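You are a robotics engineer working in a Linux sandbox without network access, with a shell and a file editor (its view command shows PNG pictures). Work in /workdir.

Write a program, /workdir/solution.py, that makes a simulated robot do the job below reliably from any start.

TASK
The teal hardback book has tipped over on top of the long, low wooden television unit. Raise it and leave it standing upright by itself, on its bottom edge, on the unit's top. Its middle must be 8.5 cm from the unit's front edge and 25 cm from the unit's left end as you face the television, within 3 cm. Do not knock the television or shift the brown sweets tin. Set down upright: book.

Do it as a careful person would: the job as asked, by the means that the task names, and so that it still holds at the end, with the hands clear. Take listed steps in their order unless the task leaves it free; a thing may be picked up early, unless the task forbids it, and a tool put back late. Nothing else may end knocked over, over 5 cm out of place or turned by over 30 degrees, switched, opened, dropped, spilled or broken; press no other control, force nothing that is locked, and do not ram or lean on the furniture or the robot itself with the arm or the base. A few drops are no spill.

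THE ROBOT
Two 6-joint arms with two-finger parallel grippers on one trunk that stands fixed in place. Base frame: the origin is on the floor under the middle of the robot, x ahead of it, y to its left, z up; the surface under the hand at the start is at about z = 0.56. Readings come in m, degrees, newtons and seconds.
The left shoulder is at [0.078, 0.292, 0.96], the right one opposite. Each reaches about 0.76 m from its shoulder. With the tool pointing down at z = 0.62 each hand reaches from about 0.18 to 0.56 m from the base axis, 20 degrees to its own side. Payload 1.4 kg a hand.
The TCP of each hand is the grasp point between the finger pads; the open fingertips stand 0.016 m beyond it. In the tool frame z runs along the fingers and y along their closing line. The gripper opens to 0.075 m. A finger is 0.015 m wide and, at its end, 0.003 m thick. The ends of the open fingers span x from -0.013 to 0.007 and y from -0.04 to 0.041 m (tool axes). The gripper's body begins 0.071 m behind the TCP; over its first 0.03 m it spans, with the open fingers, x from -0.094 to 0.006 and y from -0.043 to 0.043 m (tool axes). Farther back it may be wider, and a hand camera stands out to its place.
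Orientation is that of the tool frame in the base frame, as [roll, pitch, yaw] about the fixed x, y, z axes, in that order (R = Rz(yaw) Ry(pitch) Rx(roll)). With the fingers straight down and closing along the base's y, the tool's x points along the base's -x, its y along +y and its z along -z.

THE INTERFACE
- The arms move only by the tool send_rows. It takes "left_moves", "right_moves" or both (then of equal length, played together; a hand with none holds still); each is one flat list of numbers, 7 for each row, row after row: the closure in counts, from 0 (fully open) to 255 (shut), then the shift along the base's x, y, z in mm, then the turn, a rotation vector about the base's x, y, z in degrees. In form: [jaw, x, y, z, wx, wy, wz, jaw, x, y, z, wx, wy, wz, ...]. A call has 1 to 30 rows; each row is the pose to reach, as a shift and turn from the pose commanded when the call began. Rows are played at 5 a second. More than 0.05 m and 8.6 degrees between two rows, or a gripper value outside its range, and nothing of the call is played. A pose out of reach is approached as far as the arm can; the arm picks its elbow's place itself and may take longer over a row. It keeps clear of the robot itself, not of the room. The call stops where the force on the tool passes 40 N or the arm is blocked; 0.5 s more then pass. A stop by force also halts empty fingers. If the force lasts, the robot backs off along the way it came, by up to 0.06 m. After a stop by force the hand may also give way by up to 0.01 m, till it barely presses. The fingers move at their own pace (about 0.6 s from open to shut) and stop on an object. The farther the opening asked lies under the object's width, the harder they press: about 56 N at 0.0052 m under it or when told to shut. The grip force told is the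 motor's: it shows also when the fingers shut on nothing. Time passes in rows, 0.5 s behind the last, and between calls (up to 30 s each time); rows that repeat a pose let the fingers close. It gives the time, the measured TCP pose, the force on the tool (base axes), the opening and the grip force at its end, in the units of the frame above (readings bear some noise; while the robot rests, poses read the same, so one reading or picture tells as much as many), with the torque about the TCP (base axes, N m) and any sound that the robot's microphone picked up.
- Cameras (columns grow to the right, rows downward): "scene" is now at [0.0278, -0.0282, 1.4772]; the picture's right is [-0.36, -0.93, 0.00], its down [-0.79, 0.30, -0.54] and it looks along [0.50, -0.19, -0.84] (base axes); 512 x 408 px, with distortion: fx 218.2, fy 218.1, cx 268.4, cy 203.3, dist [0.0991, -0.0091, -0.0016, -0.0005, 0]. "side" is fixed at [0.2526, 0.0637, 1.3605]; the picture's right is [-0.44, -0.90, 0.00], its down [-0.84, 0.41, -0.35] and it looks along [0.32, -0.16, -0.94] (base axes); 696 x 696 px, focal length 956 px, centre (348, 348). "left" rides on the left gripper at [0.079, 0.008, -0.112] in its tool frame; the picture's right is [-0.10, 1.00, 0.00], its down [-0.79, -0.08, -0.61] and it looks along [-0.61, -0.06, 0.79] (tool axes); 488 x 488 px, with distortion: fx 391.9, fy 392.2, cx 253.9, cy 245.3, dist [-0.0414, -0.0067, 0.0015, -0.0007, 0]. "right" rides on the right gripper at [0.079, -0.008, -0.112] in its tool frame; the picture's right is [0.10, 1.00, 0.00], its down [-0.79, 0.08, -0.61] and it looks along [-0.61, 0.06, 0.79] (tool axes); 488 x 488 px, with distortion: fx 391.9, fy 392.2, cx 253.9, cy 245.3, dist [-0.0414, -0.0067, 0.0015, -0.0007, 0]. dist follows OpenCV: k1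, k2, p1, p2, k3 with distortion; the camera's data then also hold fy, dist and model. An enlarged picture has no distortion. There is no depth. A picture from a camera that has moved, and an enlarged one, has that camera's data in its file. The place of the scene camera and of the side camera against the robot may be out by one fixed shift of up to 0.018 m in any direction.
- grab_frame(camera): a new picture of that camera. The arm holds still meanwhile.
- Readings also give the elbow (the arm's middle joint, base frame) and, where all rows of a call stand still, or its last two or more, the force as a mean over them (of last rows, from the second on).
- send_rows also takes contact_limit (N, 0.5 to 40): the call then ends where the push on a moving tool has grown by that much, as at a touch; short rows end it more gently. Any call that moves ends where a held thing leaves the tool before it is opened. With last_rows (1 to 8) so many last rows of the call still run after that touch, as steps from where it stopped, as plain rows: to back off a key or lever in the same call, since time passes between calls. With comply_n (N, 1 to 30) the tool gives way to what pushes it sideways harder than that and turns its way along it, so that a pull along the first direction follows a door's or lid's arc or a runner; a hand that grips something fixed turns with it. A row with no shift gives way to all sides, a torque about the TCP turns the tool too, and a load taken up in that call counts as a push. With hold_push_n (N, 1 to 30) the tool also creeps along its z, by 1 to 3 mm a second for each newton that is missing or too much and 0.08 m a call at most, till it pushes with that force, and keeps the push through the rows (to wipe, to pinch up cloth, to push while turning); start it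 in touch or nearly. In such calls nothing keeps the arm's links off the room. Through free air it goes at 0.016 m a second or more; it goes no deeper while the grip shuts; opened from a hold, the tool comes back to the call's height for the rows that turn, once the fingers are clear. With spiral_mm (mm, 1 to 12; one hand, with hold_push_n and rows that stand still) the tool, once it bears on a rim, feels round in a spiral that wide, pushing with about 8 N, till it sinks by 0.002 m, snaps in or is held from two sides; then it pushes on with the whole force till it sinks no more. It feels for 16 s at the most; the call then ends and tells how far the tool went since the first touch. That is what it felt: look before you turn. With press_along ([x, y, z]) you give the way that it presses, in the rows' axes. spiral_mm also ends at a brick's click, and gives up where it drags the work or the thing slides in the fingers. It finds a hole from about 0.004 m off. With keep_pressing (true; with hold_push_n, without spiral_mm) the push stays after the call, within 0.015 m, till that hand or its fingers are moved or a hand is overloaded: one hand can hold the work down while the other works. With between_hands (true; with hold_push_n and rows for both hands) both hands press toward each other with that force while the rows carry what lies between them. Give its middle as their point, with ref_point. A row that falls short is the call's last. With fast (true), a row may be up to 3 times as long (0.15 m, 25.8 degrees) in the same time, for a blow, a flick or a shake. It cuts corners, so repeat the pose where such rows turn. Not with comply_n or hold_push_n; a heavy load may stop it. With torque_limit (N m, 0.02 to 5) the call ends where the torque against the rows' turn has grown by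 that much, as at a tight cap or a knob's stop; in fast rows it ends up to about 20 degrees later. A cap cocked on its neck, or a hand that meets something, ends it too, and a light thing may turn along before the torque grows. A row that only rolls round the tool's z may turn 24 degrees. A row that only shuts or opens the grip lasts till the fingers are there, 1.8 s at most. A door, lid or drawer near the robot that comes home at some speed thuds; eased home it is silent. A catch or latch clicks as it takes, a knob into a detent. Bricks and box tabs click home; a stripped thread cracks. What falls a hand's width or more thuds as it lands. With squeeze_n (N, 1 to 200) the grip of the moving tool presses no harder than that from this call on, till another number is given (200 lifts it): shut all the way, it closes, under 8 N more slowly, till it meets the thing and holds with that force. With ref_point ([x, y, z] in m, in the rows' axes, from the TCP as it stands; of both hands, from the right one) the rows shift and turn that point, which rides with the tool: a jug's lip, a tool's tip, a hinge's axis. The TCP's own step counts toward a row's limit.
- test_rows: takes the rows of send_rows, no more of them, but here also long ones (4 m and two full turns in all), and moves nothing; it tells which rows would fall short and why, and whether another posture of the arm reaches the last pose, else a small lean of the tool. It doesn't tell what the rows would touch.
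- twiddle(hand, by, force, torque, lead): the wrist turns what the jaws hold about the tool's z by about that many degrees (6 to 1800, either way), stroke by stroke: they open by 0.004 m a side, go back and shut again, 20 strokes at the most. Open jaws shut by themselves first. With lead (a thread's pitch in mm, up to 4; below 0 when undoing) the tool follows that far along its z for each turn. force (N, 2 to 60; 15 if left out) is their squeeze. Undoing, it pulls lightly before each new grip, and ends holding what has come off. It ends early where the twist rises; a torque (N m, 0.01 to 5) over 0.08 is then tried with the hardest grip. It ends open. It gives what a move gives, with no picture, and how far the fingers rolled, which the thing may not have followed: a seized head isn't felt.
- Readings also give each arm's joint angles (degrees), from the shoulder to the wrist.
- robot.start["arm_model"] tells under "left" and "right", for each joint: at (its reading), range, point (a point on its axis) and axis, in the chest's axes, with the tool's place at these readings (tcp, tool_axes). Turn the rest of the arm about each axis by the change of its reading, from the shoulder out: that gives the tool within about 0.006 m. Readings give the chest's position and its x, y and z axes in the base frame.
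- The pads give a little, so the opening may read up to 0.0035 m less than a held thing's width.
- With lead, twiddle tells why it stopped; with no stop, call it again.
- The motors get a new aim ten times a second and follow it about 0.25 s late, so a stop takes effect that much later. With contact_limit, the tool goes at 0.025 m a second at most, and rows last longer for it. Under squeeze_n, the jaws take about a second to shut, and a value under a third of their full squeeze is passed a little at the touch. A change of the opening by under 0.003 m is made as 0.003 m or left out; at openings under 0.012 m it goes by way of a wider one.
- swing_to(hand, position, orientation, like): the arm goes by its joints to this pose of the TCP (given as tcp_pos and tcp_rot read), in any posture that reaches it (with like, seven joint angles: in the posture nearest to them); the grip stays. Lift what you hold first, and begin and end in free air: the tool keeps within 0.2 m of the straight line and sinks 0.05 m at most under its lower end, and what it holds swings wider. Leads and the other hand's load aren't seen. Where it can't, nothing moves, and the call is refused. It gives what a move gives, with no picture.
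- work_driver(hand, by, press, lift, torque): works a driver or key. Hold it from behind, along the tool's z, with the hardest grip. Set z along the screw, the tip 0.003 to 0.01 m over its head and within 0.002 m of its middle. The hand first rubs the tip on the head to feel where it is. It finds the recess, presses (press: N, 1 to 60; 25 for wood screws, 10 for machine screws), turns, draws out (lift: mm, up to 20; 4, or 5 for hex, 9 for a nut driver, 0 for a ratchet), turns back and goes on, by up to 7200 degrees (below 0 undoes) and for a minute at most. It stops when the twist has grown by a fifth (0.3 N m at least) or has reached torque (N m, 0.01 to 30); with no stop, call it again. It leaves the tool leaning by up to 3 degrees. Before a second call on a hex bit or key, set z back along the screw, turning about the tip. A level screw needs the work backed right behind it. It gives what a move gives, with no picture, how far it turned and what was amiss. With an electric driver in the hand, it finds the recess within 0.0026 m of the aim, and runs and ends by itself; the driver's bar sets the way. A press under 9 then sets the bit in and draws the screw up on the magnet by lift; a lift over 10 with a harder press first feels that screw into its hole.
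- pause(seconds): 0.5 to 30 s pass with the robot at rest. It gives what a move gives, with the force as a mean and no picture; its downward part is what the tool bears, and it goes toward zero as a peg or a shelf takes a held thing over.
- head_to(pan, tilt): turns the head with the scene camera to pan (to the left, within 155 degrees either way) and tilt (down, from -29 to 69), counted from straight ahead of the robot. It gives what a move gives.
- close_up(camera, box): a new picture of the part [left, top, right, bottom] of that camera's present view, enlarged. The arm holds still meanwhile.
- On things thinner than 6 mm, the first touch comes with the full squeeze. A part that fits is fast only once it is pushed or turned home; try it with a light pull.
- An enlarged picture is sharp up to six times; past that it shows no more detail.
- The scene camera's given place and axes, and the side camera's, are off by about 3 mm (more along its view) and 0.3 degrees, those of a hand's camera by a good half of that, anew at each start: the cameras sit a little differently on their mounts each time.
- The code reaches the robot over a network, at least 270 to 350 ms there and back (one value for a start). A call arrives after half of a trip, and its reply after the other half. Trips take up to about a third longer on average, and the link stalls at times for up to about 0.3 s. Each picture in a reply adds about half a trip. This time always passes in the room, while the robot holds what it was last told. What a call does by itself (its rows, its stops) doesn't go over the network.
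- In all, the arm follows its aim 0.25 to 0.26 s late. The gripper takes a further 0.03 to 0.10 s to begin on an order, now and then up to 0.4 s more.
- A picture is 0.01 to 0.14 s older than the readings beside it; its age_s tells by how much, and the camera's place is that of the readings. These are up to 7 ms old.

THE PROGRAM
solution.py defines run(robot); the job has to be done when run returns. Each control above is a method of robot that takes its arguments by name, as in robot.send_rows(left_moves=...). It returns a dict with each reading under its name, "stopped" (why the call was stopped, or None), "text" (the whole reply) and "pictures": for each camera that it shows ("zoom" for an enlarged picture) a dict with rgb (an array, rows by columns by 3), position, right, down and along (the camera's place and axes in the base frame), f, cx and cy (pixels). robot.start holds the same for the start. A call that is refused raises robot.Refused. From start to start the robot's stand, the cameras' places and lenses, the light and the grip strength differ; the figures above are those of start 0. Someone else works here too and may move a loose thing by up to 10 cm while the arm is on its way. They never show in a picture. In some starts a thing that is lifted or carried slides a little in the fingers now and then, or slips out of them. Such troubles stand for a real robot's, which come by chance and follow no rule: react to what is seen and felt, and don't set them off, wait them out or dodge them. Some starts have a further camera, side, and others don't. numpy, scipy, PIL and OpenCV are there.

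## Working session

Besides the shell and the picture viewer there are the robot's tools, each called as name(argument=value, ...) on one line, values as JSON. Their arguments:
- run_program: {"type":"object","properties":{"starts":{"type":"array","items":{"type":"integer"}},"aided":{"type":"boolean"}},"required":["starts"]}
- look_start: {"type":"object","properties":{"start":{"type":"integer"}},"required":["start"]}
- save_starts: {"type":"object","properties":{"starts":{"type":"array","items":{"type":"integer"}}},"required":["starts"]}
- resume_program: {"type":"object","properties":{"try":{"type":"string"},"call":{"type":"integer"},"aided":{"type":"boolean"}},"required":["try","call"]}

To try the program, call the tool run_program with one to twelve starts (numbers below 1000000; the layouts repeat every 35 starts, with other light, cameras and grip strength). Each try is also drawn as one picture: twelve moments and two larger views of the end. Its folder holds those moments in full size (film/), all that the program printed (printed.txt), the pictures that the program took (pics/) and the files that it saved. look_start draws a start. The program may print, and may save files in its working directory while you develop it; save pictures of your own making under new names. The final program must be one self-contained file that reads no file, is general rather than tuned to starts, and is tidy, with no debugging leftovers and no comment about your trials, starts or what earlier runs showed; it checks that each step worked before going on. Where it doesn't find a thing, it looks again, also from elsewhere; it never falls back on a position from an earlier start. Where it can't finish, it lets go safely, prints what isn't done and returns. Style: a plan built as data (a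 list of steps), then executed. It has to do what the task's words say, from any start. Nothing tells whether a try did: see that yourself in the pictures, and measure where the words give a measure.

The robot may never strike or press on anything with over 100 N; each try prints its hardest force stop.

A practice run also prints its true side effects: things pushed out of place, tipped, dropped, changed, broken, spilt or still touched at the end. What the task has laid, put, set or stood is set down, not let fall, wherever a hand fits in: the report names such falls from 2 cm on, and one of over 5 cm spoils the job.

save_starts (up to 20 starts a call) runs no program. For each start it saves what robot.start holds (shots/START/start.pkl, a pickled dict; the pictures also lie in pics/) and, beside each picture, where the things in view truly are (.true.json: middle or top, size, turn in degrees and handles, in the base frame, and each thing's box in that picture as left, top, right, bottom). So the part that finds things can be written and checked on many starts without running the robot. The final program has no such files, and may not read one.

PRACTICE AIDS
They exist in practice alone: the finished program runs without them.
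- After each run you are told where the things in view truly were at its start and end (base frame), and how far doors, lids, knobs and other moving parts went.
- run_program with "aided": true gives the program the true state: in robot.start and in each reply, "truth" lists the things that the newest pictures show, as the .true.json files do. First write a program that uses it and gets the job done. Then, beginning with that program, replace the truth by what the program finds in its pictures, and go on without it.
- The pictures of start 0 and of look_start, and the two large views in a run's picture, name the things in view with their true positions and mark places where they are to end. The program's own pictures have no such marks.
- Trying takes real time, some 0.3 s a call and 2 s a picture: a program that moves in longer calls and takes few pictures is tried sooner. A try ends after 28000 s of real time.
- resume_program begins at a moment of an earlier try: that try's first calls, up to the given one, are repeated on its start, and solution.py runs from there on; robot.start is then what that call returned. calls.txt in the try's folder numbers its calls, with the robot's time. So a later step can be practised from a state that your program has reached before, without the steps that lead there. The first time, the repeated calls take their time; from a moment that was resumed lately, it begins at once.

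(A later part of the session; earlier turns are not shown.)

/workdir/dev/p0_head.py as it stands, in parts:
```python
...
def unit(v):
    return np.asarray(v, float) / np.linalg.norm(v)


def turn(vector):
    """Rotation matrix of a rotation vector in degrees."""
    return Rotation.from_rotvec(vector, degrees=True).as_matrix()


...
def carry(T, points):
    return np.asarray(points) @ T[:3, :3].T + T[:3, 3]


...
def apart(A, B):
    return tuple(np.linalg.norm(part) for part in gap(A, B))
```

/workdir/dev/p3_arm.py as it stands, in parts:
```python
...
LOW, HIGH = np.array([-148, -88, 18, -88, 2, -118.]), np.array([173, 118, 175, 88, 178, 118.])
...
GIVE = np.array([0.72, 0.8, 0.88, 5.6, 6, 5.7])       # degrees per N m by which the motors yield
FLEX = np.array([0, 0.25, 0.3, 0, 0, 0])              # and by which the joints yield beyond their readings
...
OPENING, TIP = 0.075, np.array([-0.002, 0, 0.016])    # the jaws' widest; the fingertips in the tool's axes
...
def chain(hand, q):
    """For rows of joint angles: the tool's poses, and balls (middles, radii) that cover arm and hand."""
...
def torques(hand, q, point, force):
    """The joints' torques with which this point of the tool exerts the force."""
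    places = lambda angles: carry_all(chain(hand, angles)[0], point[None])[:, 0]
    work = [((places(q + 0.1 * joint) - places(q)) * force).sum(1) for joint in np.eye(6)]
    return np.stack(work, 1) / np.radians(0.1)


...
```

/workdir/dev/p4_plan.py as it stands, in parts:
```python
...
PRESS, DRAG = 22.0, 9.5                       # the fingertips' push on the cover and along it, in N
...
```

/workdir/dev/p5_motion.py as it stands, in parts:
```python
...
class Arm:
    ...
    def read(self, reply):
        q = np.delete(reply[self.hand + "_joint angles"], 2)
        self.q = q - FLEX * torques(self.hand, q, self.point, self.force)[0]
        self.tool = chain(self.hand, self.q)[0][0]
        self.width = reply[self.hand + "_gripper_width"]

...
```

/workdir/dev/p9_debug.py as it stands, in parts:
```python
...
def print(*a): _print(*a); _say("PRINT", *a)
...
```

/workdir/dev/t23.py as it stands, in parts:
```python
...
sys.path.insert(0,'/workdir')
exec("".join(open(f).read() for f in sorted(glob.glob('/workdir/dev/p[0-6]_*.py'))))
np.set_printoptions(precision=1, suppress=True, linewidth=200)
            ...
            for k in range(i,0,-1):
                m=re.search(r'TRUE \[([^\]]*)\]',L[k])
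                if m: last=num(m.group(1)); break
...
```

```bash
cd /workdir/dev && cat > t32.py <<'EOF'
import re, glob, sys
import numpy as np
exec("".join(open(f).read() for f in sorted(glob.glob('/workdir/dev/p[0-6]_*.py'))))
np.set_printoptions(precision=1, suppress=True, linewidth=200)
num=lambda s: np.array([float(x) for x in s.replace(',',' ').split()])
for f in sorted(glob.glob('/workdir/runs/0*/trace.txt')):
    L=open(f).read().split('\n')
    i=0
    while i<len(L):
        if L[i].startswith('* draw'):
            j=i+1; out=[]; last=None; prev=None; stop=False
            for k in range(i,0,-1):
                m=re.search(r'TRUE \[([^\]]*)\]',L[k])
                if m: last=num(m.group(1)); break
            z=last[2] if last is not None else 0
            while j<len(L) and not L[j].startswith('*'):
                if '!! call' in L[j]: stop=re.search(r'row (\d+)',L[j]); out.append("STOP%s"%(stop.group(1) if stop else ''))
                m=re.search(r'#\d+ ([lr]) q\[([^\]]*)\] e\[([^\]]*)\].* w([\d.]+) F\[([^\]]*)\](?: R\[([^\]]*)\])?',L[j])
                if m:
                    hand='left' if m.group(1)=='l' else 'right'
                    q=num(m.group(2)); e=num(m.group(3)); F=num(m.group(5))
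                    T=chain(hand,q)[0][0]; p=carry(T,TIP)
                    goal=q-e
                    told=goal+(GIVE+FLEX)*torques(hand,goal,TIP,F)[0]
                    meas=q+FLEX*torques(hand,q,TIP,F)[0]
                    lead=apart(*chain(hand,[meas,np.clip(told,LOW,HIGH)])[0])
                    if np.hypot(*F[:2])>1:
                        out.append("[F%.0f lead%.0f/%.0f tip%.0f R%.0f]"%(-F[2],lead[0]*1000,lead[1],np.linalg.norm((p-prev)[:2])*1000, np.linalg.norm(num(m.group(6))) if m.group(6) else 0))
                    elif stop:
                        out.append("(tip%.0f)"%(np.linalg.norm((p-prev)[:2])*1000)); break
                    else: pre="q%s pre%.0f"%(q[1:4],lead[0]*1000)
                    prev=p
                m=re.search(r'TRUE \[([^\]]*)\]',L[j])
                if m and last is not None:
                    c=num(m.group(1)); out.append("b%.0f"%(np.linalg.norm(c-last)*1000)); last=c
                j+=1
            print(f.split('/')[-2][:3],f.split('/')[-2][9:], "z%.3f"%z, pre, " ".join(out))
            i=j
        else: i+=1
EOF
python3 t32.py | tail -75
```

```text
011 0 z0.576 q[ 73.4  83.  -14.8] pre162 [F15 lead186/29 tip8 R0] b0 [F15 lead188/31 tip28 R0] b24 [F15 lead183/30 tip32 R0] b27 [F15 lead180/29 tip33 R0] b26 STOP10 [F15 lead159/25 tip48 R0] STOP23 (tip82)
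011 12 z0.576 q[-15.5  65.  -10.5] pre8 [F15 lead195/32 tip9 R0] b0 [F15 lead193/33 tip28 R0] b22 [F15 lead185/32 tip34 R0] b29 [F15 lead181/31 tip28 R0] b23 [F15 lead10/1 tip184 R0] b691
014 12 z0.576 q[76.9 71.8 -6.5] pre159 [F15 lead169/28 tip37 R0] b24 [F15 lead160/26 tip29 R0] b25 [F15 lead150/24 tip33 R0] b29 [F15 lead151/25 tip3 R0] b1 [F15 lead147/24 tip14 R0] b11
015 0 z0.576 q[-15.4  64.3 -10.6] pre13 [F15 lead156/27 tip43 R0] b10 [F15 lead151/26 tip22 R0] b11 [F15 lead143/24 tip31 R0] b18
015 0 z0.576 q[-15.3  64.2  -9.9] pre10 [F15 lead153/26 tip42 R0] b9 [F15 lead152/26 tip14 R0] b0
015 0 z0.576 q[74.1 76.8  7.3] pre142 [F15 lead138/23 tip40 R0] b7 [F15 lead133/22 tip27 R0] b18 [F15 lead129/21 tip19 R0] b12
016 0 z0.576 q[-15.3  64.4  -9.9] pre8 [F15 lead160/27 tip45 R16] b14 [F15 lead158/27 tip14 R19] b1
017 0 z0.576 q[ 72.8  85.9 -18.7] pre168 STOP25 (tip38)
018 12 z0.576 q[76.5 72.1 -7. ] pre169 STOP26 (tip30)
020 18 z0.576 q[77.7 65.8 10. ] pre155 [F20 lead229/37 tip39 R24] b22 [F20 lead197/32 tip63 R22] b57
024 16 z0.595 q[-15.1  64.1 -10.5] pre11 
025 16 z0.595 q[84.1 54.3  9.7] pre164 [F18 lead223/36 tip34 R22] b18 [F18 lead204/33 tip44 R20] b32 [F18 lead204/33 tip4 R25] b1 [F18 lead206/33 tip2 R25] b0 [F18 lead202/33 tip7 R25] b0
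026 21 z0.600 q[80.  64.5 -2.2] pre171 [F18 lead232/35 tip11 R24] b3 [F18 lead212/33 tip36 R21] b31
026 23 z0.600 q[80.5 64.3 -1.3] pre171 [F19 lead232/36 tip8 R25] b3 [F19 lead214/34 tip35 R23] b29
026 25 z0.594 q[71.1 80.6  5.4] pre155 [F22 lead207/34 tip42 R28] b12 [F22 lead197/33 tip24 R30] b1 [F22 lead198/32 tip6 R33] b0
026 25 z0.594 q[70.6 82.6  0.6] pre154 [F22 lead201/33 tip36 R28] b1 [F22 lead202/32 tip9 R34] b1 [F22 lead194/32 tip36 R32] b23
026 26 z0.576 q[76.5 69.1 12.8] pre157 [F22 lead215/35 tip40 R26] b24 [F22 lead200/33 tip44 R27] b39 [F22 lead185/30 tip38 R27] b33
026 28 z0.600 q[73.4 80.9 -3.1] pre159 [F20 lead225/37 tip19 R24] b8 [F20 lead214/35 tip23 R24] b18
028 108 z0.576 q[ 62.2 104.5   6.2] pre52 [F22 lead99/18 tip37 R25] b20 [F22 lead75/14 tip53 R24] b42 [F22 lead69/13 tip37 R26] b23
028 108 z0.576 q[ 57.9 124.2  -7.4] pre53 STOP9 (tip11)
028 108 z0.576 q[ 57.8 125.8  -9.5] pre52 STOP9 (tip12)
028 108 z0.576 q[ 57.8 125.4  -9.1] pre53 [F22 lead92/17 tip25 R26] b15 [F22 lead90/16 tip5 R26] b0 [F22 lead81/14 tip18 R23] b11
028 133 z0.600 q[80.3 57.2 24.9] pre152 [F22 lead210/33 tip42 R27] b28 [F22 lead192/31 tip46 R25] b38
032 203 z0.611 q[-15.5  64.7 -10.1] pre9 [F17 lead202/30 tip52 R23] b32
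033 175 z0.576 q[82.1 54.  27.9] pre150 [F22 lead204/32 tip42 R27] b32 [F22 lead192/30 tip44 R26] b42 [F22 lead181/29 tip27 R25] b26
033 203 z0.576 q[80.3 61.  20.5] pre152 [F22 lead210/34 tip44 R27] b27 [F22 lead196/32 tip46 R27] b40 [F22 lead185/30 tip26 R27] b21
033 308 z0.593 q[75.9 69.7 19.5] pre136 [F22 lead185/31 tip46 R27] b36 [F22 lead172/29 tip35 R27] b28
033 308 z0.576 q[77.1 69.6 15.5] pre123 [F19 lead213/37 tip42 R22] b32 [F19 lead196/35 tip46 R21] b45 [F19 lead184/33 tip32 R21] b23
034 175 z0.576 q[80.  61.5 22.2] pre145 [F22 lead200/32 tip40 R28] b29 [F22 lead182/29 tip50 R27] b48 [F22 lead173/28 tip30 R27] b27
034 180 z0.593 q[76.6 72.2  6. ] pre159 STOP10 (tip28)
034 180 z0.576 q[77.8 64.6  7.5] pre132 STOP15 (tip38)
034 180 z0.576 q[78.1 63.5  8.8] pre133 [F19 lead220/38 tip40 R22] b32 [F19 lead182/32 tip66 R21] b62
041 1007 z0.576 q[83.  57.3 14.2] pre135 [F16 lead225/37 tip31 R18] b26 [F16 lead192/33 tip62 R17] b54
041 1080 z0.576 q[ 62.8 106.6   0.6] pre87 [F22 lead137/26 tip48 R24] b34 [F22 lead111/22 tip49 R24] b39 [F22 lead101/21 tip30 R27] b18
041 1080 z0.576 q[ 61.7 108.5   8. ] pre57 [F22 lead103/19 tip22 R26] b12 [F22 lead103/19 tip4 R26] b0 [F22 lead95/18 tip15 R24] b11
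041 2225 z0.576 q[72.9 76.5 28.4] pre81 [F22 lead140/25 tip32 R26] b26 [F22 lead120/22 tip48 R24] b46 [F22 lead106/20 tip50 R26] b48 [F22 lead109/20 tip1 R27] b1 [F22 lead102/19 tip14 R24] b14
042 1007 z0.576 q[79.  64.3 10.9] pre132 STOP14 (tip20)
042 1007 z0.576 q[78.2 66.1 10.2] pre131 STOP13 (tip12)
042 1007 z0.576 q[82.6 54.2 26.1] pre130 STOP13 (tip8)
042 1007 z0.576 q[81.4 57.8 22.2] pre130 STOP14 (tip10)
042 1007 z0.576 q[82.1 55.9 24.2] pre130 STOP13 (tip6)
042 1007 z0.576 q[82.7 54.4 26.1] pre128 STOP13 (tip9)
042 1007 z0.576 q[81.9 56.3 24.3] pre130 STOP13 (tip9)
042 1007 z0.576 q[81.9 56.4 23.6] pre129 STOP14 (tip7)
```

```bash
cd /workdir && grep -h '!! call' runs/0*/trace.txt | grep -v None | cut -c1-330 | head -50; grep -l '!! call.*stopped' runs/0*/trace.txt; head -30 runs/042_start1007/calls.txt | cut -c1-250
```

```text
   !! call 39 send_rows stopped in row 10 (right hand): the force on the tool passed its limit at 40 N (the readings are from after the stop); the commanded pose is now the measured one | time: 140.7 left_tcp_pos: [0.3105, 0.1697, 1.579] left_tcp_rot: [-18.5, 35.7, -53.8] left_contact_force: [0.1, 0.5, -0.4] left_wrist_torque: [
   !! call 40 send_rows stopped in row 23 (right hand): the force on the tool passed its limit at 84 N (the readings are from after the stop); the commanded pose is now the measured one | time: 146.1 left_tcp_pos: [0.3106, 0.1697, 1.579] left_tcp_rot: [-18.5, 35.7, -53.8] left_contact_force: [0.9, 0.0, 0.5] left_wrist_torque: [0
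   !! call 18 send_rows stopped in row 25 (right hand): the arm was blocked (hand on something outside); the commanded pose is now the measured one | time: 155.2 left_tcp_pos: [0.3155, 0.1678, 1.5758] left_tcp_rot: [-19.7, 36.1, -54.5] left_contact_force: [-0.1, -0.4, 1.6] left_wrist_torque: [0.0, 0.02, 0.06] left_gripper_width:
   !! call 18 send_rows stopped in row 26 (right hand): the arm was blocked (hand on something outside); the commanded pose is now the measured one | time: 154.9 left_tcp_pos: [0.3135, 0.1677, 1.5797] left_tcp_rot: [-19.0, 35.7, -54.0] left_contact_force: [-0.5, -0.8, 1.7] left_wrist_torque: [0.0, 0.03, 0.04] left_gripper_width:
   !! call 33 send_rows stopped in row 7 (left hand): the force on the tool passed its limit at 40 N (the readings are from after the stop); the commanded pose is now the measured one | time: 100.8 left_tcp_pos: [0.5786, 0.0871, 0.622] left_tcp_rot: [-116.9, 24.5, -136.2] left_contact_force: [1.8, -0.2, -0.9] left_wrist_torque: 
   !! call 28 send_rows stopped in row 22 (left hand): the held thing left the tool; the commanded pose is now the measured one | time: 88.4 left_tcp_pos: [0.5861, -0.0054, 0.8441] left_tcp_rot: [-124.2, -17.7, -146.4] left_contact_force: [-2.3, 0.7, -0.3] left_wrist_torque: [0.03, 0.01, 0.0] left_gripper_width: 0.0 left_grip_fo
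   !! call 54 send_rows stopped in row 19 (left hand): the held thing left the tool; the commanded pose is now the measured one | time: 166.1 left_tcp_pos: [0.5006, 0.027, 0.8071] left_tcp_rot: [101.3, 6.5, 18.7] left_contact_force: [0.4, 0.0, 0.2] left_wrist_torque: [0.0, 0.03, -0.01] left_gripper_width: 0.0 left_grip_force: 43
   !! call 12 send_rows stopped in row 8 (left hand): the held thing left the tool; the commanded pose is now the measured one | time: 106.4 left_tcp_pos: [0.5983, 0.0168, 0.8485] left_tcp_rot: [-110.8, -1.5, -157.0] left_contact_force: [-0.2, 1.4, -0.4] left_wrist_torque: [0.02, 0.07, -0.01] left_gripper_width: 0.0 left_grip_fo
   !! call 67 send_rows stopped in row 9 (right hand): the force on the tool passed its limit at 40 N (the readings are from after the stop); the commanded pose is now the measured one | time: 188.4 left_tcp_pos: [0.3183, 0.1662, 1.5747] left_tcp_rot: [-19.4, 36.4, -54.5] left_contact_force: [0.6, 0.5, 1.0] left_wrist_torque: [0
   !! call 90 send_rows stopped in row 9 (right hand): the force on the tool passed its limit at 40 N (the readings are from after the stop); the commanded pose is now the measured one | time: 250.8 left_tcp_pos: [0.3183, 0.1662, 1.5747] left_tcp_rot: [-19.4, 36.4, -54.5] left_contact_force: [1.0, -0.6, 0.1] left_wrist_torque: [
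   !! call 27 send_rows stopped in row 8 (left hand): the held thing left the tool; the commanded pose is now the measured one | time: 79.1 left_tcp_pos: [0.6582, -0.0073, 0.7932] left_tcp_rot: [91.2, -14.6, 10.4] left_contact_force: [-2.8, 1.0, 0.0] left_wrist_torque: [0.04, 0.03, 0.0] left_gripper_width: 0.0 left_grip_force: 3
   !! call 28 send_rows stopped in row 27 (left hand): the held thing left the tool; the commanded pose is now the measured one | time: 82.1 left_tcp_pos: [0.6272, -0.0625, 0.8908] left_tcp_rot: [102.1, 35.7, 9.8] left_contact_force: [1.2, -0.4, -0.1] left_wrist_torque: [0.01, 0.02, -0.01] left_gripper_width: 0.0 left_grip_force
   !! call 39 send_rows stopped in row 10 (right hand): the force on the tool passed its limit at 42 N (the readings are from after the stop); the commanded pose is now the measured one | time: 107.3 left_tcp_pos: [0.3116, 0.1703, 1.5785] left_tcp_rot: [-18.7, 35.9, -53.9] left_contact_force: [0.1, 0.4, -0.3] left_wrist_torque: 
   !! call 62 send_rows stopped in row 15 (right hand): the arm was blocked (hand on something outside); the commanded pose is now the measured one | time: 169.2 left_tcp_pos: [0.3116, 0.1698, 1.5785] left_tcp_rot: [-18.7, 35.9, -54.0] left_contact_force: [0.0, 0.7, 2.1] left_wrist_torque: [-0.02, 0.04, 0.05] left_gripper_width:
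   !! call 22 send_rows stopped in row 14 (left hand): the arm was blocked (hand on something outside); the commanded pose is now the measured one | time: 214.9 left_tcp_pos: [0.5605, 0.0634, 0.6116] left_tcp_rot: [-150.8, 10.2, -116.7] left_contact_force: [-4.8, 1.9, 6.3] left_wrist_torque: [-0.02, 0.05, 0.01] left_gripper_widt
   !! call 45 send_rows stopped in row 13 (left hand): the arm was blocked (hand on something outside); the commanded pose is now the measured one | time: 277.9 left_tcp_pos: [0.5626, 0.063, 0.6117] left_tcp_rot: [-151.0, 10.1, -117.0] left_contact_force: [-4.4, 0.9, 6.2] left_wrist_torque: [0.01, 0.02, -0.01] left_gripper_width
   !! call 68 send_rows stopped in row 13 (left hand): the arm was blocked (hand on something outside); the commanded pose is now the measured one | time: 340.4 left_tcp_pos: [0.5676, 0.0667, 0.6125] left_tcp_rot: [-158.6, -2.2, -107.5] left_contact_force: [-5.3, 2.4, 5.8] left_wrist_torque: [0.02, 0.03, -0.04] left_gripper_widt
   !! call 91 send_rows stopped in row 14 (left hand): the arm was blocked (hand on something outside); the commanded pose is now the measured one | time: 402.6 left_tcp_pos: [0.5647, 0.0677, 0.6114] left_tcp_rot: [-156.7, -2.5, -107.0] left_contact_force: [-7.4, 1.6, 7.0] left_wrist_torque: [0.06, 0.07, -0.07] left_gripper_widt
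   !! call 114 send_rows stopped in row 13 (left hand): the arm was blocked (hand on something outside); the commanded pose is now the measured one | time: 465.3 left_tcp_pos: [0.5696, 0.0618, 0.6115] left_tcp_rot: [-157.4, -2.5, -107.0] left_contact_force: [6.5, -2.6, -2.4] left_wrist_torque: [0.13, 0.11, -0.06] left_gripper_wi
   !! call 137 send_rows stopped in row 13 (left hand): the arm was blocked (hand on something outside); the commanded pose is now the measured one | time: 526.9 left_tcp_pos: [0.565, 0.0664, 0.6073] left_tcp_rot: [-159.7, -2.3, -106.5] left_contact_force: [-7.4, 2.0, 7.8] left_wrist_torque: [-0.1, -0.13, -0.03] left_gripper_wid
   !! call 160 send_rows stopped in row 13 (left hand): the arm was blocked (hand on something outside); the commanded pose is now the measured one | time: 589.4 left_tcp_pos: [0.5635, 0.0647, 0.6092] left_tcp_rot: [-158.7, -2.8, -106.6] left_contact_force: [-6.4, 1.9, 6.9] left_wrist_torque: [-0.01, 0.02, -0.03] left_gripper_wi
   !! call 183 send_rows stopped in row 14 (left hand): the arm was blocked (hand on something outside); the commanded pose is now the measured one | time: 651.6 left_tcp_pos: [0.5675, 0.0642, 0.6119] left_tcp_rot: [-157.0, -2.6, -107.0] left_contact_force: [-7.5, 2.6, 6.8] left_wrist_torque: [0.02, 0.09, -0.1] left_gripper_widt
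runs/011_start0/trace.txt
runs/017_start0/trace.txt
runs/018_start12/trace.txt
runs/020_start16/trace.txt
runs/020_start8/trace.txt
runs/023_start8/trace.txt
runs/028_start108/trace.txt
runs/028_start133/trace.txt
runs/032_start238/trace.txt
runs/034_start180/trace.txt
runs/042_start1007/trace.txt
1 6.7 s send_rows
2 10.4 s send_rows
3 17.2 s send_rows
4 20.4 s send_rows
5 21.9 s head_to
6 22.2 s grab_frame
7 23.8 s head_to
8 24.1 s grab_frame
9 24.6 s close_up
10 25.1 s close_up
11 40.9 s send_rows
12 46.7 s send_rows
13 47.0 s close_up
14 48.8 s send_rows
15 51.0 s send_rows
16 57.9 s send_rows
17 63.3 s send_rows
18 65.3 s send_rows
19 66.9 s head_to
20 67.2 s grab_frame
21 68.7 s head_to
22 69.1 s grab_frame
23 69.5 s close_up
24 70.0 s close_up
25 86.4 s send_rows
26 91.3 s send_rows
27 91.6 s close_up
28 92.1 s grab_frame
29 94.9 s send_rows
30 98.0 s send_rows
```

```bash
cd /workdir && sed -n 60,75p runs/042_start1007/calls.txt | cut -c1-400; grep -n -B6 -A3 '!! call' runs/034_start180/trace.txt | cut -c1-260; grep -n -B6 -A3 '!! call' runs/028_start108/trace.txt | cut -c1-260
```

```text
60 198.5 s send_rows
61 201.5 s send_rows
62 201.8 s close_up
63 204.4 s send_rows
64 206.3 s send_rows
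65 208.3 s send_rows
66 210.7 s send_rows
67 214.9 s send_rows
68 216.4 s send_rows
69 218.6 s send_rows
70 225.5 s send_rows
71 231.3 s send_rows
72 233.7 s send_rows
73 235.1 s head_to
74 235.4 s grab_frame
75 237.1 s head_to
31-     #35 r q[ 31.6  78.3  72.2   7.1 104.5 -90.4] e[ 0.2 -1.4  0.5  1.4  0.3  0. ] mm[-0.8  0.3  8.3] deg0.6 w0.0 F[0. 0. 0.] R[-8 -4  9]
32-   stroke right [ 52.4  41.9 -31.8] z [-31.   28.7 -90.6] shift [  0.  -53.4   0. ]
33-* draw the book over the front edge (call 35)
34-     #36 r q[ 31.7  77.9  72.1   6.8 104.3 -90.4] e[ 0.1 -0.4 -0.1 -0.3 -0.2  0. ] mm[2.8 3.5 4.3] deg0.8 w0.0 F[-0.   0.  -3.3] R[-2  0  6]
35-     #37 r q[ 31.8  77.4  72.1   6.3 104.2 -90.4] e[ 0.1 -0.5 -0.  -0.5 -0.1  0. ] mm[3.7 3.7 5.4] deg1.0 w0.0 F[-0.   0.  -8.7] R[ 2  4 10]
36-     #38 r q[ 32.   76.6  72.2   6.  103.8 -90.2] e[ 0.2 -0.8  0.  -0.3 -0.4  0.2] mm[3.3 5.5 7.2] deg1.2 w0.0 F[ -0.    0.  -17.4] R[-2  0 24]
37:   !! call 39 send_rows stopped in row 10 (right hand): the force on the tool passed its limit at 42 N (the readings are from after the stop); the commanded pose is now the measured one | time: 107.3 left_tcp_pos: [0.3116, 0.1703, 1.5785] left_tcp_rot: [-18
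38-     #39 r q[ 34.7  77.3  76.9   0.6 104.8 -87.4] e[0. 0. 0. 0. 0. 0.] mm[0. 0. 0.] deg0.0 w0.0 F[0. 0. 0.] R[-6 -3  5]
39-PRINT Could not draw the book over the front edge: the right arm was stopped in row 10 (right hand): the force on the tool passed its limit at 42 N (the readings are from after the stop); the commanded pose is now the measured one.
40-     #40 r q[ 34.5  77.3  76.5   2.3 103.5 -87.3] e[-0.2 -0.  -0.4  1.7 -1.3  0.1] mm[-3.3 -0.3 -2.7] deg1.8 w0.0 F[0. 0. 0.] R[-6 -3  4]
--
54-     #58 r q[ 24.3  80.7  61.6  11.9  97.  -20.5] e[ 0.  -2.1  1.6  0.7  0.4  0.2] mm[-1.1 -1.1 10.8] deg0.5 w0.0 F[0. 0. 0.] R[-10  -4  11]
55-   stroke right [ 58.1   2.1 -29.8] z [-37.4  19.7 -90.6] shift [ 90.  -80.2   0. ]
56-* draw the book over the front edge (call 58)
57-     #59 r q[ 24.4  79.8  62.6  10.6  97.2 -20.5] e[ 0.1 -0.9  1.  -1.3  0.2 -0. ] mm[3.3 1.9 5.1] deg1.2 w0.0 F[-0.  -0.  -2.8] R[3 1 4]
58-     #60 r q[ 24.4  79.   63.5   9.2  97.2 -20.4] e[-0.  -0.8  0.9 -1.4  0.   0.1] mm[3.7 1.8 4.9] deg1.3 w0.0 F[-0.  -0.  -7.4] R[-4 -2 10]
59-     #61 r q[ 24.6  77.8  64.6   7.5  97.3 -20.4] e[ 0.2 -1.3  1.1 -1.7  0.1  0. ] mm[5.4 4.3 8.8] deg1.9 w0.0 F[ -0.   -0.  -14.7] R[ 1  1 19]
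60:   !! call 62 send_rows stopped in row 15 (right hand): the arm was blocked (hand on something outside); the commanded pose is now the measured one | time: 169.2 left_tcp_pos: [0.3116, 0.1698, 1.5785] left_tcp_rot: [-18.7, 35.9, -54.0] left_contact_force: [
61-     #62 r q[ 26.4  72.3  84.8 -11.1  99.4 -19.7] e[0. 0. 0. 0. 0. 0.] mm[0. 0. 0.] deg0.0 w0.0 F[0. 0. 0.] R[-2 -2  4]
62-PRINT Could not draw the book over the front edge: the right arm was stopped in row 15 (right hand): the arm was blocked (hand on something outside); the commanded pose is now the measured one.
63-     #63 r q[ 26.5  72.3  84.7  -8.4  98.8 -19.6] e[ 0.1 -0.  -0.1  2.7 -0.6  0.1] mm[-9.6 -1.8 -4.3] deg2.7 w0.0 F[0. 0. 0.] R[-4 -3  4]
56-     #63 r q[-18.8  58.9 124.3  -7.2  91.8  87.5] e[-0.  -0.8  0.   1.   0.1  0.1] mm[ 0.7 -0.6  3.8] deg0.2 w0.0 F[0. 0. 0.] R[-3  1  7]
57-   stroke right [  0.8   2.7 -31.9] z [ -6.2   6.1 -99.6] shift [  0.  -26.7   0. ]
58-* draw the book over the front edge (call 63)
59-     #64 r q[-18.8  58.7 124.2  -7.2  91.9  87.4] e[ 0.  -0.2 -0.1 -0.   0.1 -0.1] mm[ 1.7 -0.9  1.2] deg0.3 w0.0 F[ 0.   0.  -3.3] R[1 0 3]
60-     #65 r q[-18.9  58.4 124.2  -7.4  92.1  87.4] e[-0.1 -0.3  0.  -0.2  0.2 -0. ] mm[ 2.2 -1.9  1.4] deg0.5 w0.0 F[ 0.   0.  -8.8] R[ 0  0 10]
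61-     #66 r q[-18.9  57.9 124.2  -7.4  92.   87.4] e[ 0.  -0.4 -0.   0.  -0.1  0. ] mm[ 2.9 -0.7  2.3] deg0.5 w0.0 F[  0.    0.  -17.6] R[ 0  1 21]
62:   !! call 67 send_rows stopped in row 9 (right hand): the force on the tool passed its limit at 40 N (the readings are from after the stop); the commanded pose is now the measured one | time: 188.4 left_tcp_pos: [0.3183, 0.1662, 1.5747] left_tcp_rot: [-19.
63-     #67 r q[-15.9  58.2 126.6 -10.6  94.3  91.9] e[0. 0. 0. 0. 0. 0.] mm[0. 0. 0.] deg0.0 w9.9 F[0. 0. 0.] R[ 0 -1  1]
64-PRINT Could not draw the book over the front edge: the right arm was stopped in row 9 (right hand): the force on the tool passed its limit at 40 N (the readings are from after the stop); the commanded pose is now the measured one.
65-     #68 r q[-15.9  58.2 126.7  -9.4  94.   91.9] e[ 0.   0.   0.1  1.2 -0.3  0. ] mm[-5.5  2.5 -0.4] deg1.3 w0.0 F[0. 0. 0.] R[-1 -1  1]
--
79-     #86 r q[-18.9  58.8 125.1  -8.3  91.8  87.2] e[-0.1 -0.9  0.2  0.8  0.2 -0.2] mm[-0.2 -1.   3.7] deg0.3 w0.0 F[0. 0. 0.] R[-3  1  8]
80-   stroke right [  0.9   2.7 -31.9] z [ -6.2   6.1 -99.6] shift [  0.  -26.1   0. ]
81-* draw the book over the front edge (call 86)
82-     #87 r q[-19.1  58.5 125.2  -8.6  91.9  87.1] e[-0.2 -0.3  0.1 -0.3  0.1 -0.1] mm[ 1.6 -2.   1.6] deg0.5 w0.0 F[ 0.   0.  -3.3] R[ 2 -1  5]
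83-     #88 r q[-19.2  58.2 125.5  -9.2  91.9  87.1] e[-0.1 -0.3  0.3 -0.6 -0.  -0. ] mm[ 1.5 -1.1  1.3] deg0.6 w0.0 F[ 0.   0.  -8.8] R[ 1 -1  9]
84-     #89 r q[-19.4  57.8 125.8  -9.5  92.1  87. ] e[-0.2 -0.4  0.3 -0.3  0.2 -0.1] mm[ 0.9 -2.1  1.8] deg0.5 w0.0 F[  0.    0.  -17.6] R[ 0  0 21]
85:   !! call 90 send_rows stopped in row 9 (right hand): the force on the tool passed its limit at 40 N (the readings are from after the stop); the commanded pose is now the measured one | time: 250.8 left_tcp_pos: [0.3183, 0.1662, 1.5747] left_tcp_rot: [-19.
86-     #90 r q[-16.4  58.1 128.9 -14.   94.3  92. ] e[0. 0. 0. 0. 0. 0.] mm[0. 0. 0.] deg0.0 w0.0 F[0. 0. 0.] R[-1  0  2]
87-PRINT Could not draw the book over the front edge: the right arm was stopped in row 9 (right hand): the force on the tool passed its limit at 40 N (the readings are from after the stop); the commanded pose is now the measured one.
88-     #91 r q[-16.4  58.1 128.9 -14.   94.3  92. ] e[-0.  0. -0.  0. -0.  0.] mm[0. 0. 0.] deg0.0 w0.0 F[0. 0. 0.] R[ 0 -1  4]
```

```bash
cd /workdir/dev && cat > t33.py <<'EOF'
import re, glob, sys
import numpy as np
exec("".join(open(f).read() for f in sorted(glob.glob('/workdir/dev/p[0-6]_*.py'))))
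np.set_printoptions(precision=1, suppress=True, linewidth=200)
num=lambda s: np.array([float(x) for x in s.replace(',',' ').split()])
for f in sorted(glob.glob('/workdir/runs/0[234]*/trace.txt')):
    L=open(f).read().split('\n')
    yaw=None
    for i,l in enumerate(L):
        m=re.search(r'measure c.* yaw(-?\d+) low.*TRUE .* yaw(-?[\d.]+) tilt',l)
        if l.startswith('* draw'):
            sh=num(re.search(r'shift \[([^\]]*)\]',L[i-1]).group(1))
            zz=num(re.search(r' z \[([^\]]*)\]',L[i-1]).group(1))
            rows=[]
            for j in range(i+1,i+7):
                if j>=len(L) or L[j].startswith('*'): break
                m=re.search(r'#\d+ ([lr]) q\[([^\]]*)\] e\[([^\]]*)\].* w([\d.]+) F\[([^\]]*)\]',L[j])
                if m: rows.append((m.group(1),num(m.group(2)),num(m.group(3)),num(m.group(5))))
            if len(rows)<4: continue
            stop='blocked' if 'blocked' in L[i+4] else 'force' if '!! call' in L[i+4] else ''
            hand='left' if rows[2][0]=='l' else 'right'
            q=rows[2][1]; T=chain(hand,q)[0][0]
            a=np.arctan2(T[1,2],T[0,2])-np.arctan2(zz[1],zz[0])
            way=turn(np.degrees(a)*Z)@unit(sh)
            if not stop: way=unit(rows[3][3]*[1,1,0])
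            P=-rows[2][3][2]/0.8
            F=(DRAG*way-PRESS*Z)*P/PRESS
            sag=GIVE*torques(hand,q,TIP,F)[0]
            l0=apart(*chain(hand,[q,q+sag])[0])
            print(f.split('/')[-2], "P%.0f"%P, "sag",sag, "lead %.0f %.1f"%(l0[0]*1000,l0[1]), "told", q+sag, stop)
EOF
python3 t33.py
```

```text
020_start18 P20 sag [ 3.4 10.   6.6 16.9 -7.  -2.5] lead 225 34.9 told [25.5 87.7 72.4 26.9 89.7 77.9] <string>:36: RuntimeWarning: invalid value encountered in divide
numpy/linalg/_linalg.py:2431: RuntimeWarning: invalid value encountered in det
  r = _umath_linalg.det(a, signature=signature)
Traceback (most recent call last):
  File "/workdir/dev/t33.py", line 29, in <module>
    l0=apart(*chain(hand,[q,q+sag])[0])
  File "<string>", line 77, in apart
  File "<string>", line 73, in gap
  File "<string>", line 45, in turn_of
  File "scipy/spatial/transform/_rotation.pyx", line 1159, in scipy.spatial.transform._rotation.Rotation.from_matrix
numpy.linalg.LinAlgError: SVD did not converge
```

```bash
cd /workdir/dev && sed -i 's/            if not stop: way=/            if not stop and not rows[3][3][:2].any(): continue\n            if not stop: way=/' t33.py && python3 t33.py
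```

```text
020_start18 P20 sag [ 3.4 10.   6.6 16.9 -7.  -2.5] lead 225 34.9 told [25.5 87.7 72.4 26.9 89.7 77.9] 
025_start16 P18 sag [ 3.3  9.4  6.2 16.5 -9.7 -2.5] lead 227 34.7 told [33.3 93.5 60.5 26.2 98.3 82. ] 
026_start21 P18 sag [ 3.5  9.2  6.  17.2 -5.8 -2.3] lead 224 33.6 told [29.5 89.2 70.5 15.  86.  70.8] 
026_start23 P19 sag [ 3.5  9.4  6.1 17.3 -6.7 -2.2] lead 227 34.3 told [28.9 89.9 70.4 16.  88.  68.9] 
026_start25 P22 sag [ 3.6 10.   6.3 16.6 -9.   2.5] lead 220 35.0 told [ 25.5  81.1  86.9  22.   64.9 -94.5] 
026_start25 P22 sag [ 3.6  9.8  6.2 16.6 -8.  -2.3] lead 216 34.3 told [26.7 80.4 88.8 17.2 88.6 77.6] 
026_start26 P22 sag [  3.7  10.1   6.2  14.6 -15.3   2.3] lead 222 34.9 told [ 30.2  86.6  75.3  27.4  75.3 -91.3] 
026_start28 P20 sag [ 3.4  9.7  6.3 18.4 -5.  -3.2] lead 226 35.3 told [23.1 83.1 87.2 15.3 84.9 95.8] 
028_start108 P22 sag [  2.2   7.1   3.6   4.3 -10.9   2.4] lead 109 18.7 told [-22.   69.3 108.1  10.5  80.7  -5.6] 
028_start108 P22 sag [ 2.1  6.3  3.1  8.2 -5.  -1.3] lead 108 18.6 told [-16.8  64.2 127.3   0.8  87.   86.1] force
028_start108 P22 sag [ 2.   6.3  3.1  8.7 -5.  -1.4] lead 109 19.1 told [-17.4  64.1 128.9  -0.8  87.1  85.6] force
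028_start108 P22 sag [ 2.1  6.   2.7  7.3 -5.4 -1.2] lead 99 17.1 told [-16.7  63.8 128.1  -1.8  86.6  86.4] 
028_start133 P22 sag [  3.6  10.5   6.6  14.  -14.1   2.1] lead 223 34.5 told [ 24.8  90.8  63.8  38.9  73.5 -92.2] 
032_start203 P17 sag [ 3.2  9.   6.  16.7 -4.1 -2.9] lead 215 32.5 told [19.8 89.  68.1 23.7 85.4 93.7] 
033_start175 P22 sag [  3.7  10.1   6.2  11.5 -15.6   1.8] lead 210 32.1 told [ 31.4  92.2  60.2  39.4  75.1 -90. ] 
033_start203 P22 sag [  3.6  10.3   6.4  13.7 -17.3   2. ] lead 224 35.0 told [ 25.8  90.6  67.4  34.2  79.8 -93.6] 
033_start308 P22 sag [  3.4   9.6   5.7  11.2 -18.2   1.8] lead 200 32.1 told [ 28.2  85.5  75.4  30.7  80.5 -89.7] 
033_start308 P19 sag [ 0.6 10.   7.1 18.3 -9.2  3.1] lead 224 36.3 told [ 27.7  87.1  76.7  33.8  89.3 -87.7] 
034_start175 P22 sag [  3.6   9.8   5.8  10.9 -18.5   1.8] lead 206 32.4 told [ 32.7  89.8  67.3  33.1  80.8 -89.5] 
034_start180 P22 sag [  3.6   9.9   6.1  15.  -18.7   2.7] lead 226 36.3 told [ 35.6  86.5  78.3  21.   85.1 -87.5] force
034_start180 P18 sag [ 1.3 10.   7.1 18.9 -6.8  2.5] lead 226 36.5 told [ 25.9  87.8  71.7  26.4  90.5 -17.9] blocked
034_start180 P19 sag [ 1.9 10.   7.  18.2 -8.1  2.6] lead 225 36.1 told [ 27.5  88.1  70.5  27.   87.9 -16.3] 
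041_start1007 P16 sag [-0.7  9.2  6.6 18.7  4.7 -3. ] lead 225 35.1 told [23.8 92.2 63.9 32.9 96.9 94. ] 
041_start1080 P22 sag [  2.4   7.9   4.5  10.9 -15.4   1.8] lead 158 28.0 told [-16.6  70.7 111.1  11.5  76.2 -89.3] 
041_start1080 P22 sag [  2.3   6.7   3.2   4.4 -14.    1. ] lead 111 20.1 told [ -9.7  68.4 111.7  12.4  72.2 -83.3] 
041_start2225 P22 sag [  2.6   8.4   4.6   4.1 -16.2   2.1] lead 143 23.5 told [-16.4  81.3  81.1  32.5  78.2 -62. ] 
042_start1007 P17 sag [-1.2  9.4  6.8 18.9  4.6 -3.2] lead 226 36.0 told [ 22.4  88.4  71.1  29.8 102.5  77.4] blocked
042_start1007 P17 sag [-1.2  9.3  6.7 18.7  4.7 -3.2] lead 224 35.7 told [ 22.1  87.5  72.8  28.9 102.4  76.7] blocked
042_start1007 P18 sag [-1.3 10.   7.  17.4  8.  -2.8] lead 222 35.4 told [18.8 92.6 61.2 43.5 97.7 90. ] blocked
042_start1007 P18 sag [-1.3 10.   7.  17.9  8.  -2.9] lead 226 36.0 told [18.8 91.4 64.8 40.1 97.6 90.4] blocked
042_start1007 P18 sag [-1.3 10.   7.  17.8  7.7 -2.9] lead 225 35.9 told [19.  92.1 62.9 42.  97.8 90.5] blocked
042_start1007 P18 sag [-1.3 10.   7.  17.4  7.8 -2.8] lead 222 35.4 told [19.  92.7 61.4 43.5 97.8 90.8] blocked
042_start1007 P18 sag [-1.3  9.9  7.  17.5  8.2 -2.8] lead 223 35.5 told [19.1 91.8 63.3 41.8 97.7 91. ] blocked
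042_start1007 P18 sag [-1.3  9.9  7.  17.7  7.9 -2.9] lead 223 35.6 told [19.1 91.8 63.4 41.3 97.7 90.5] blocked
```

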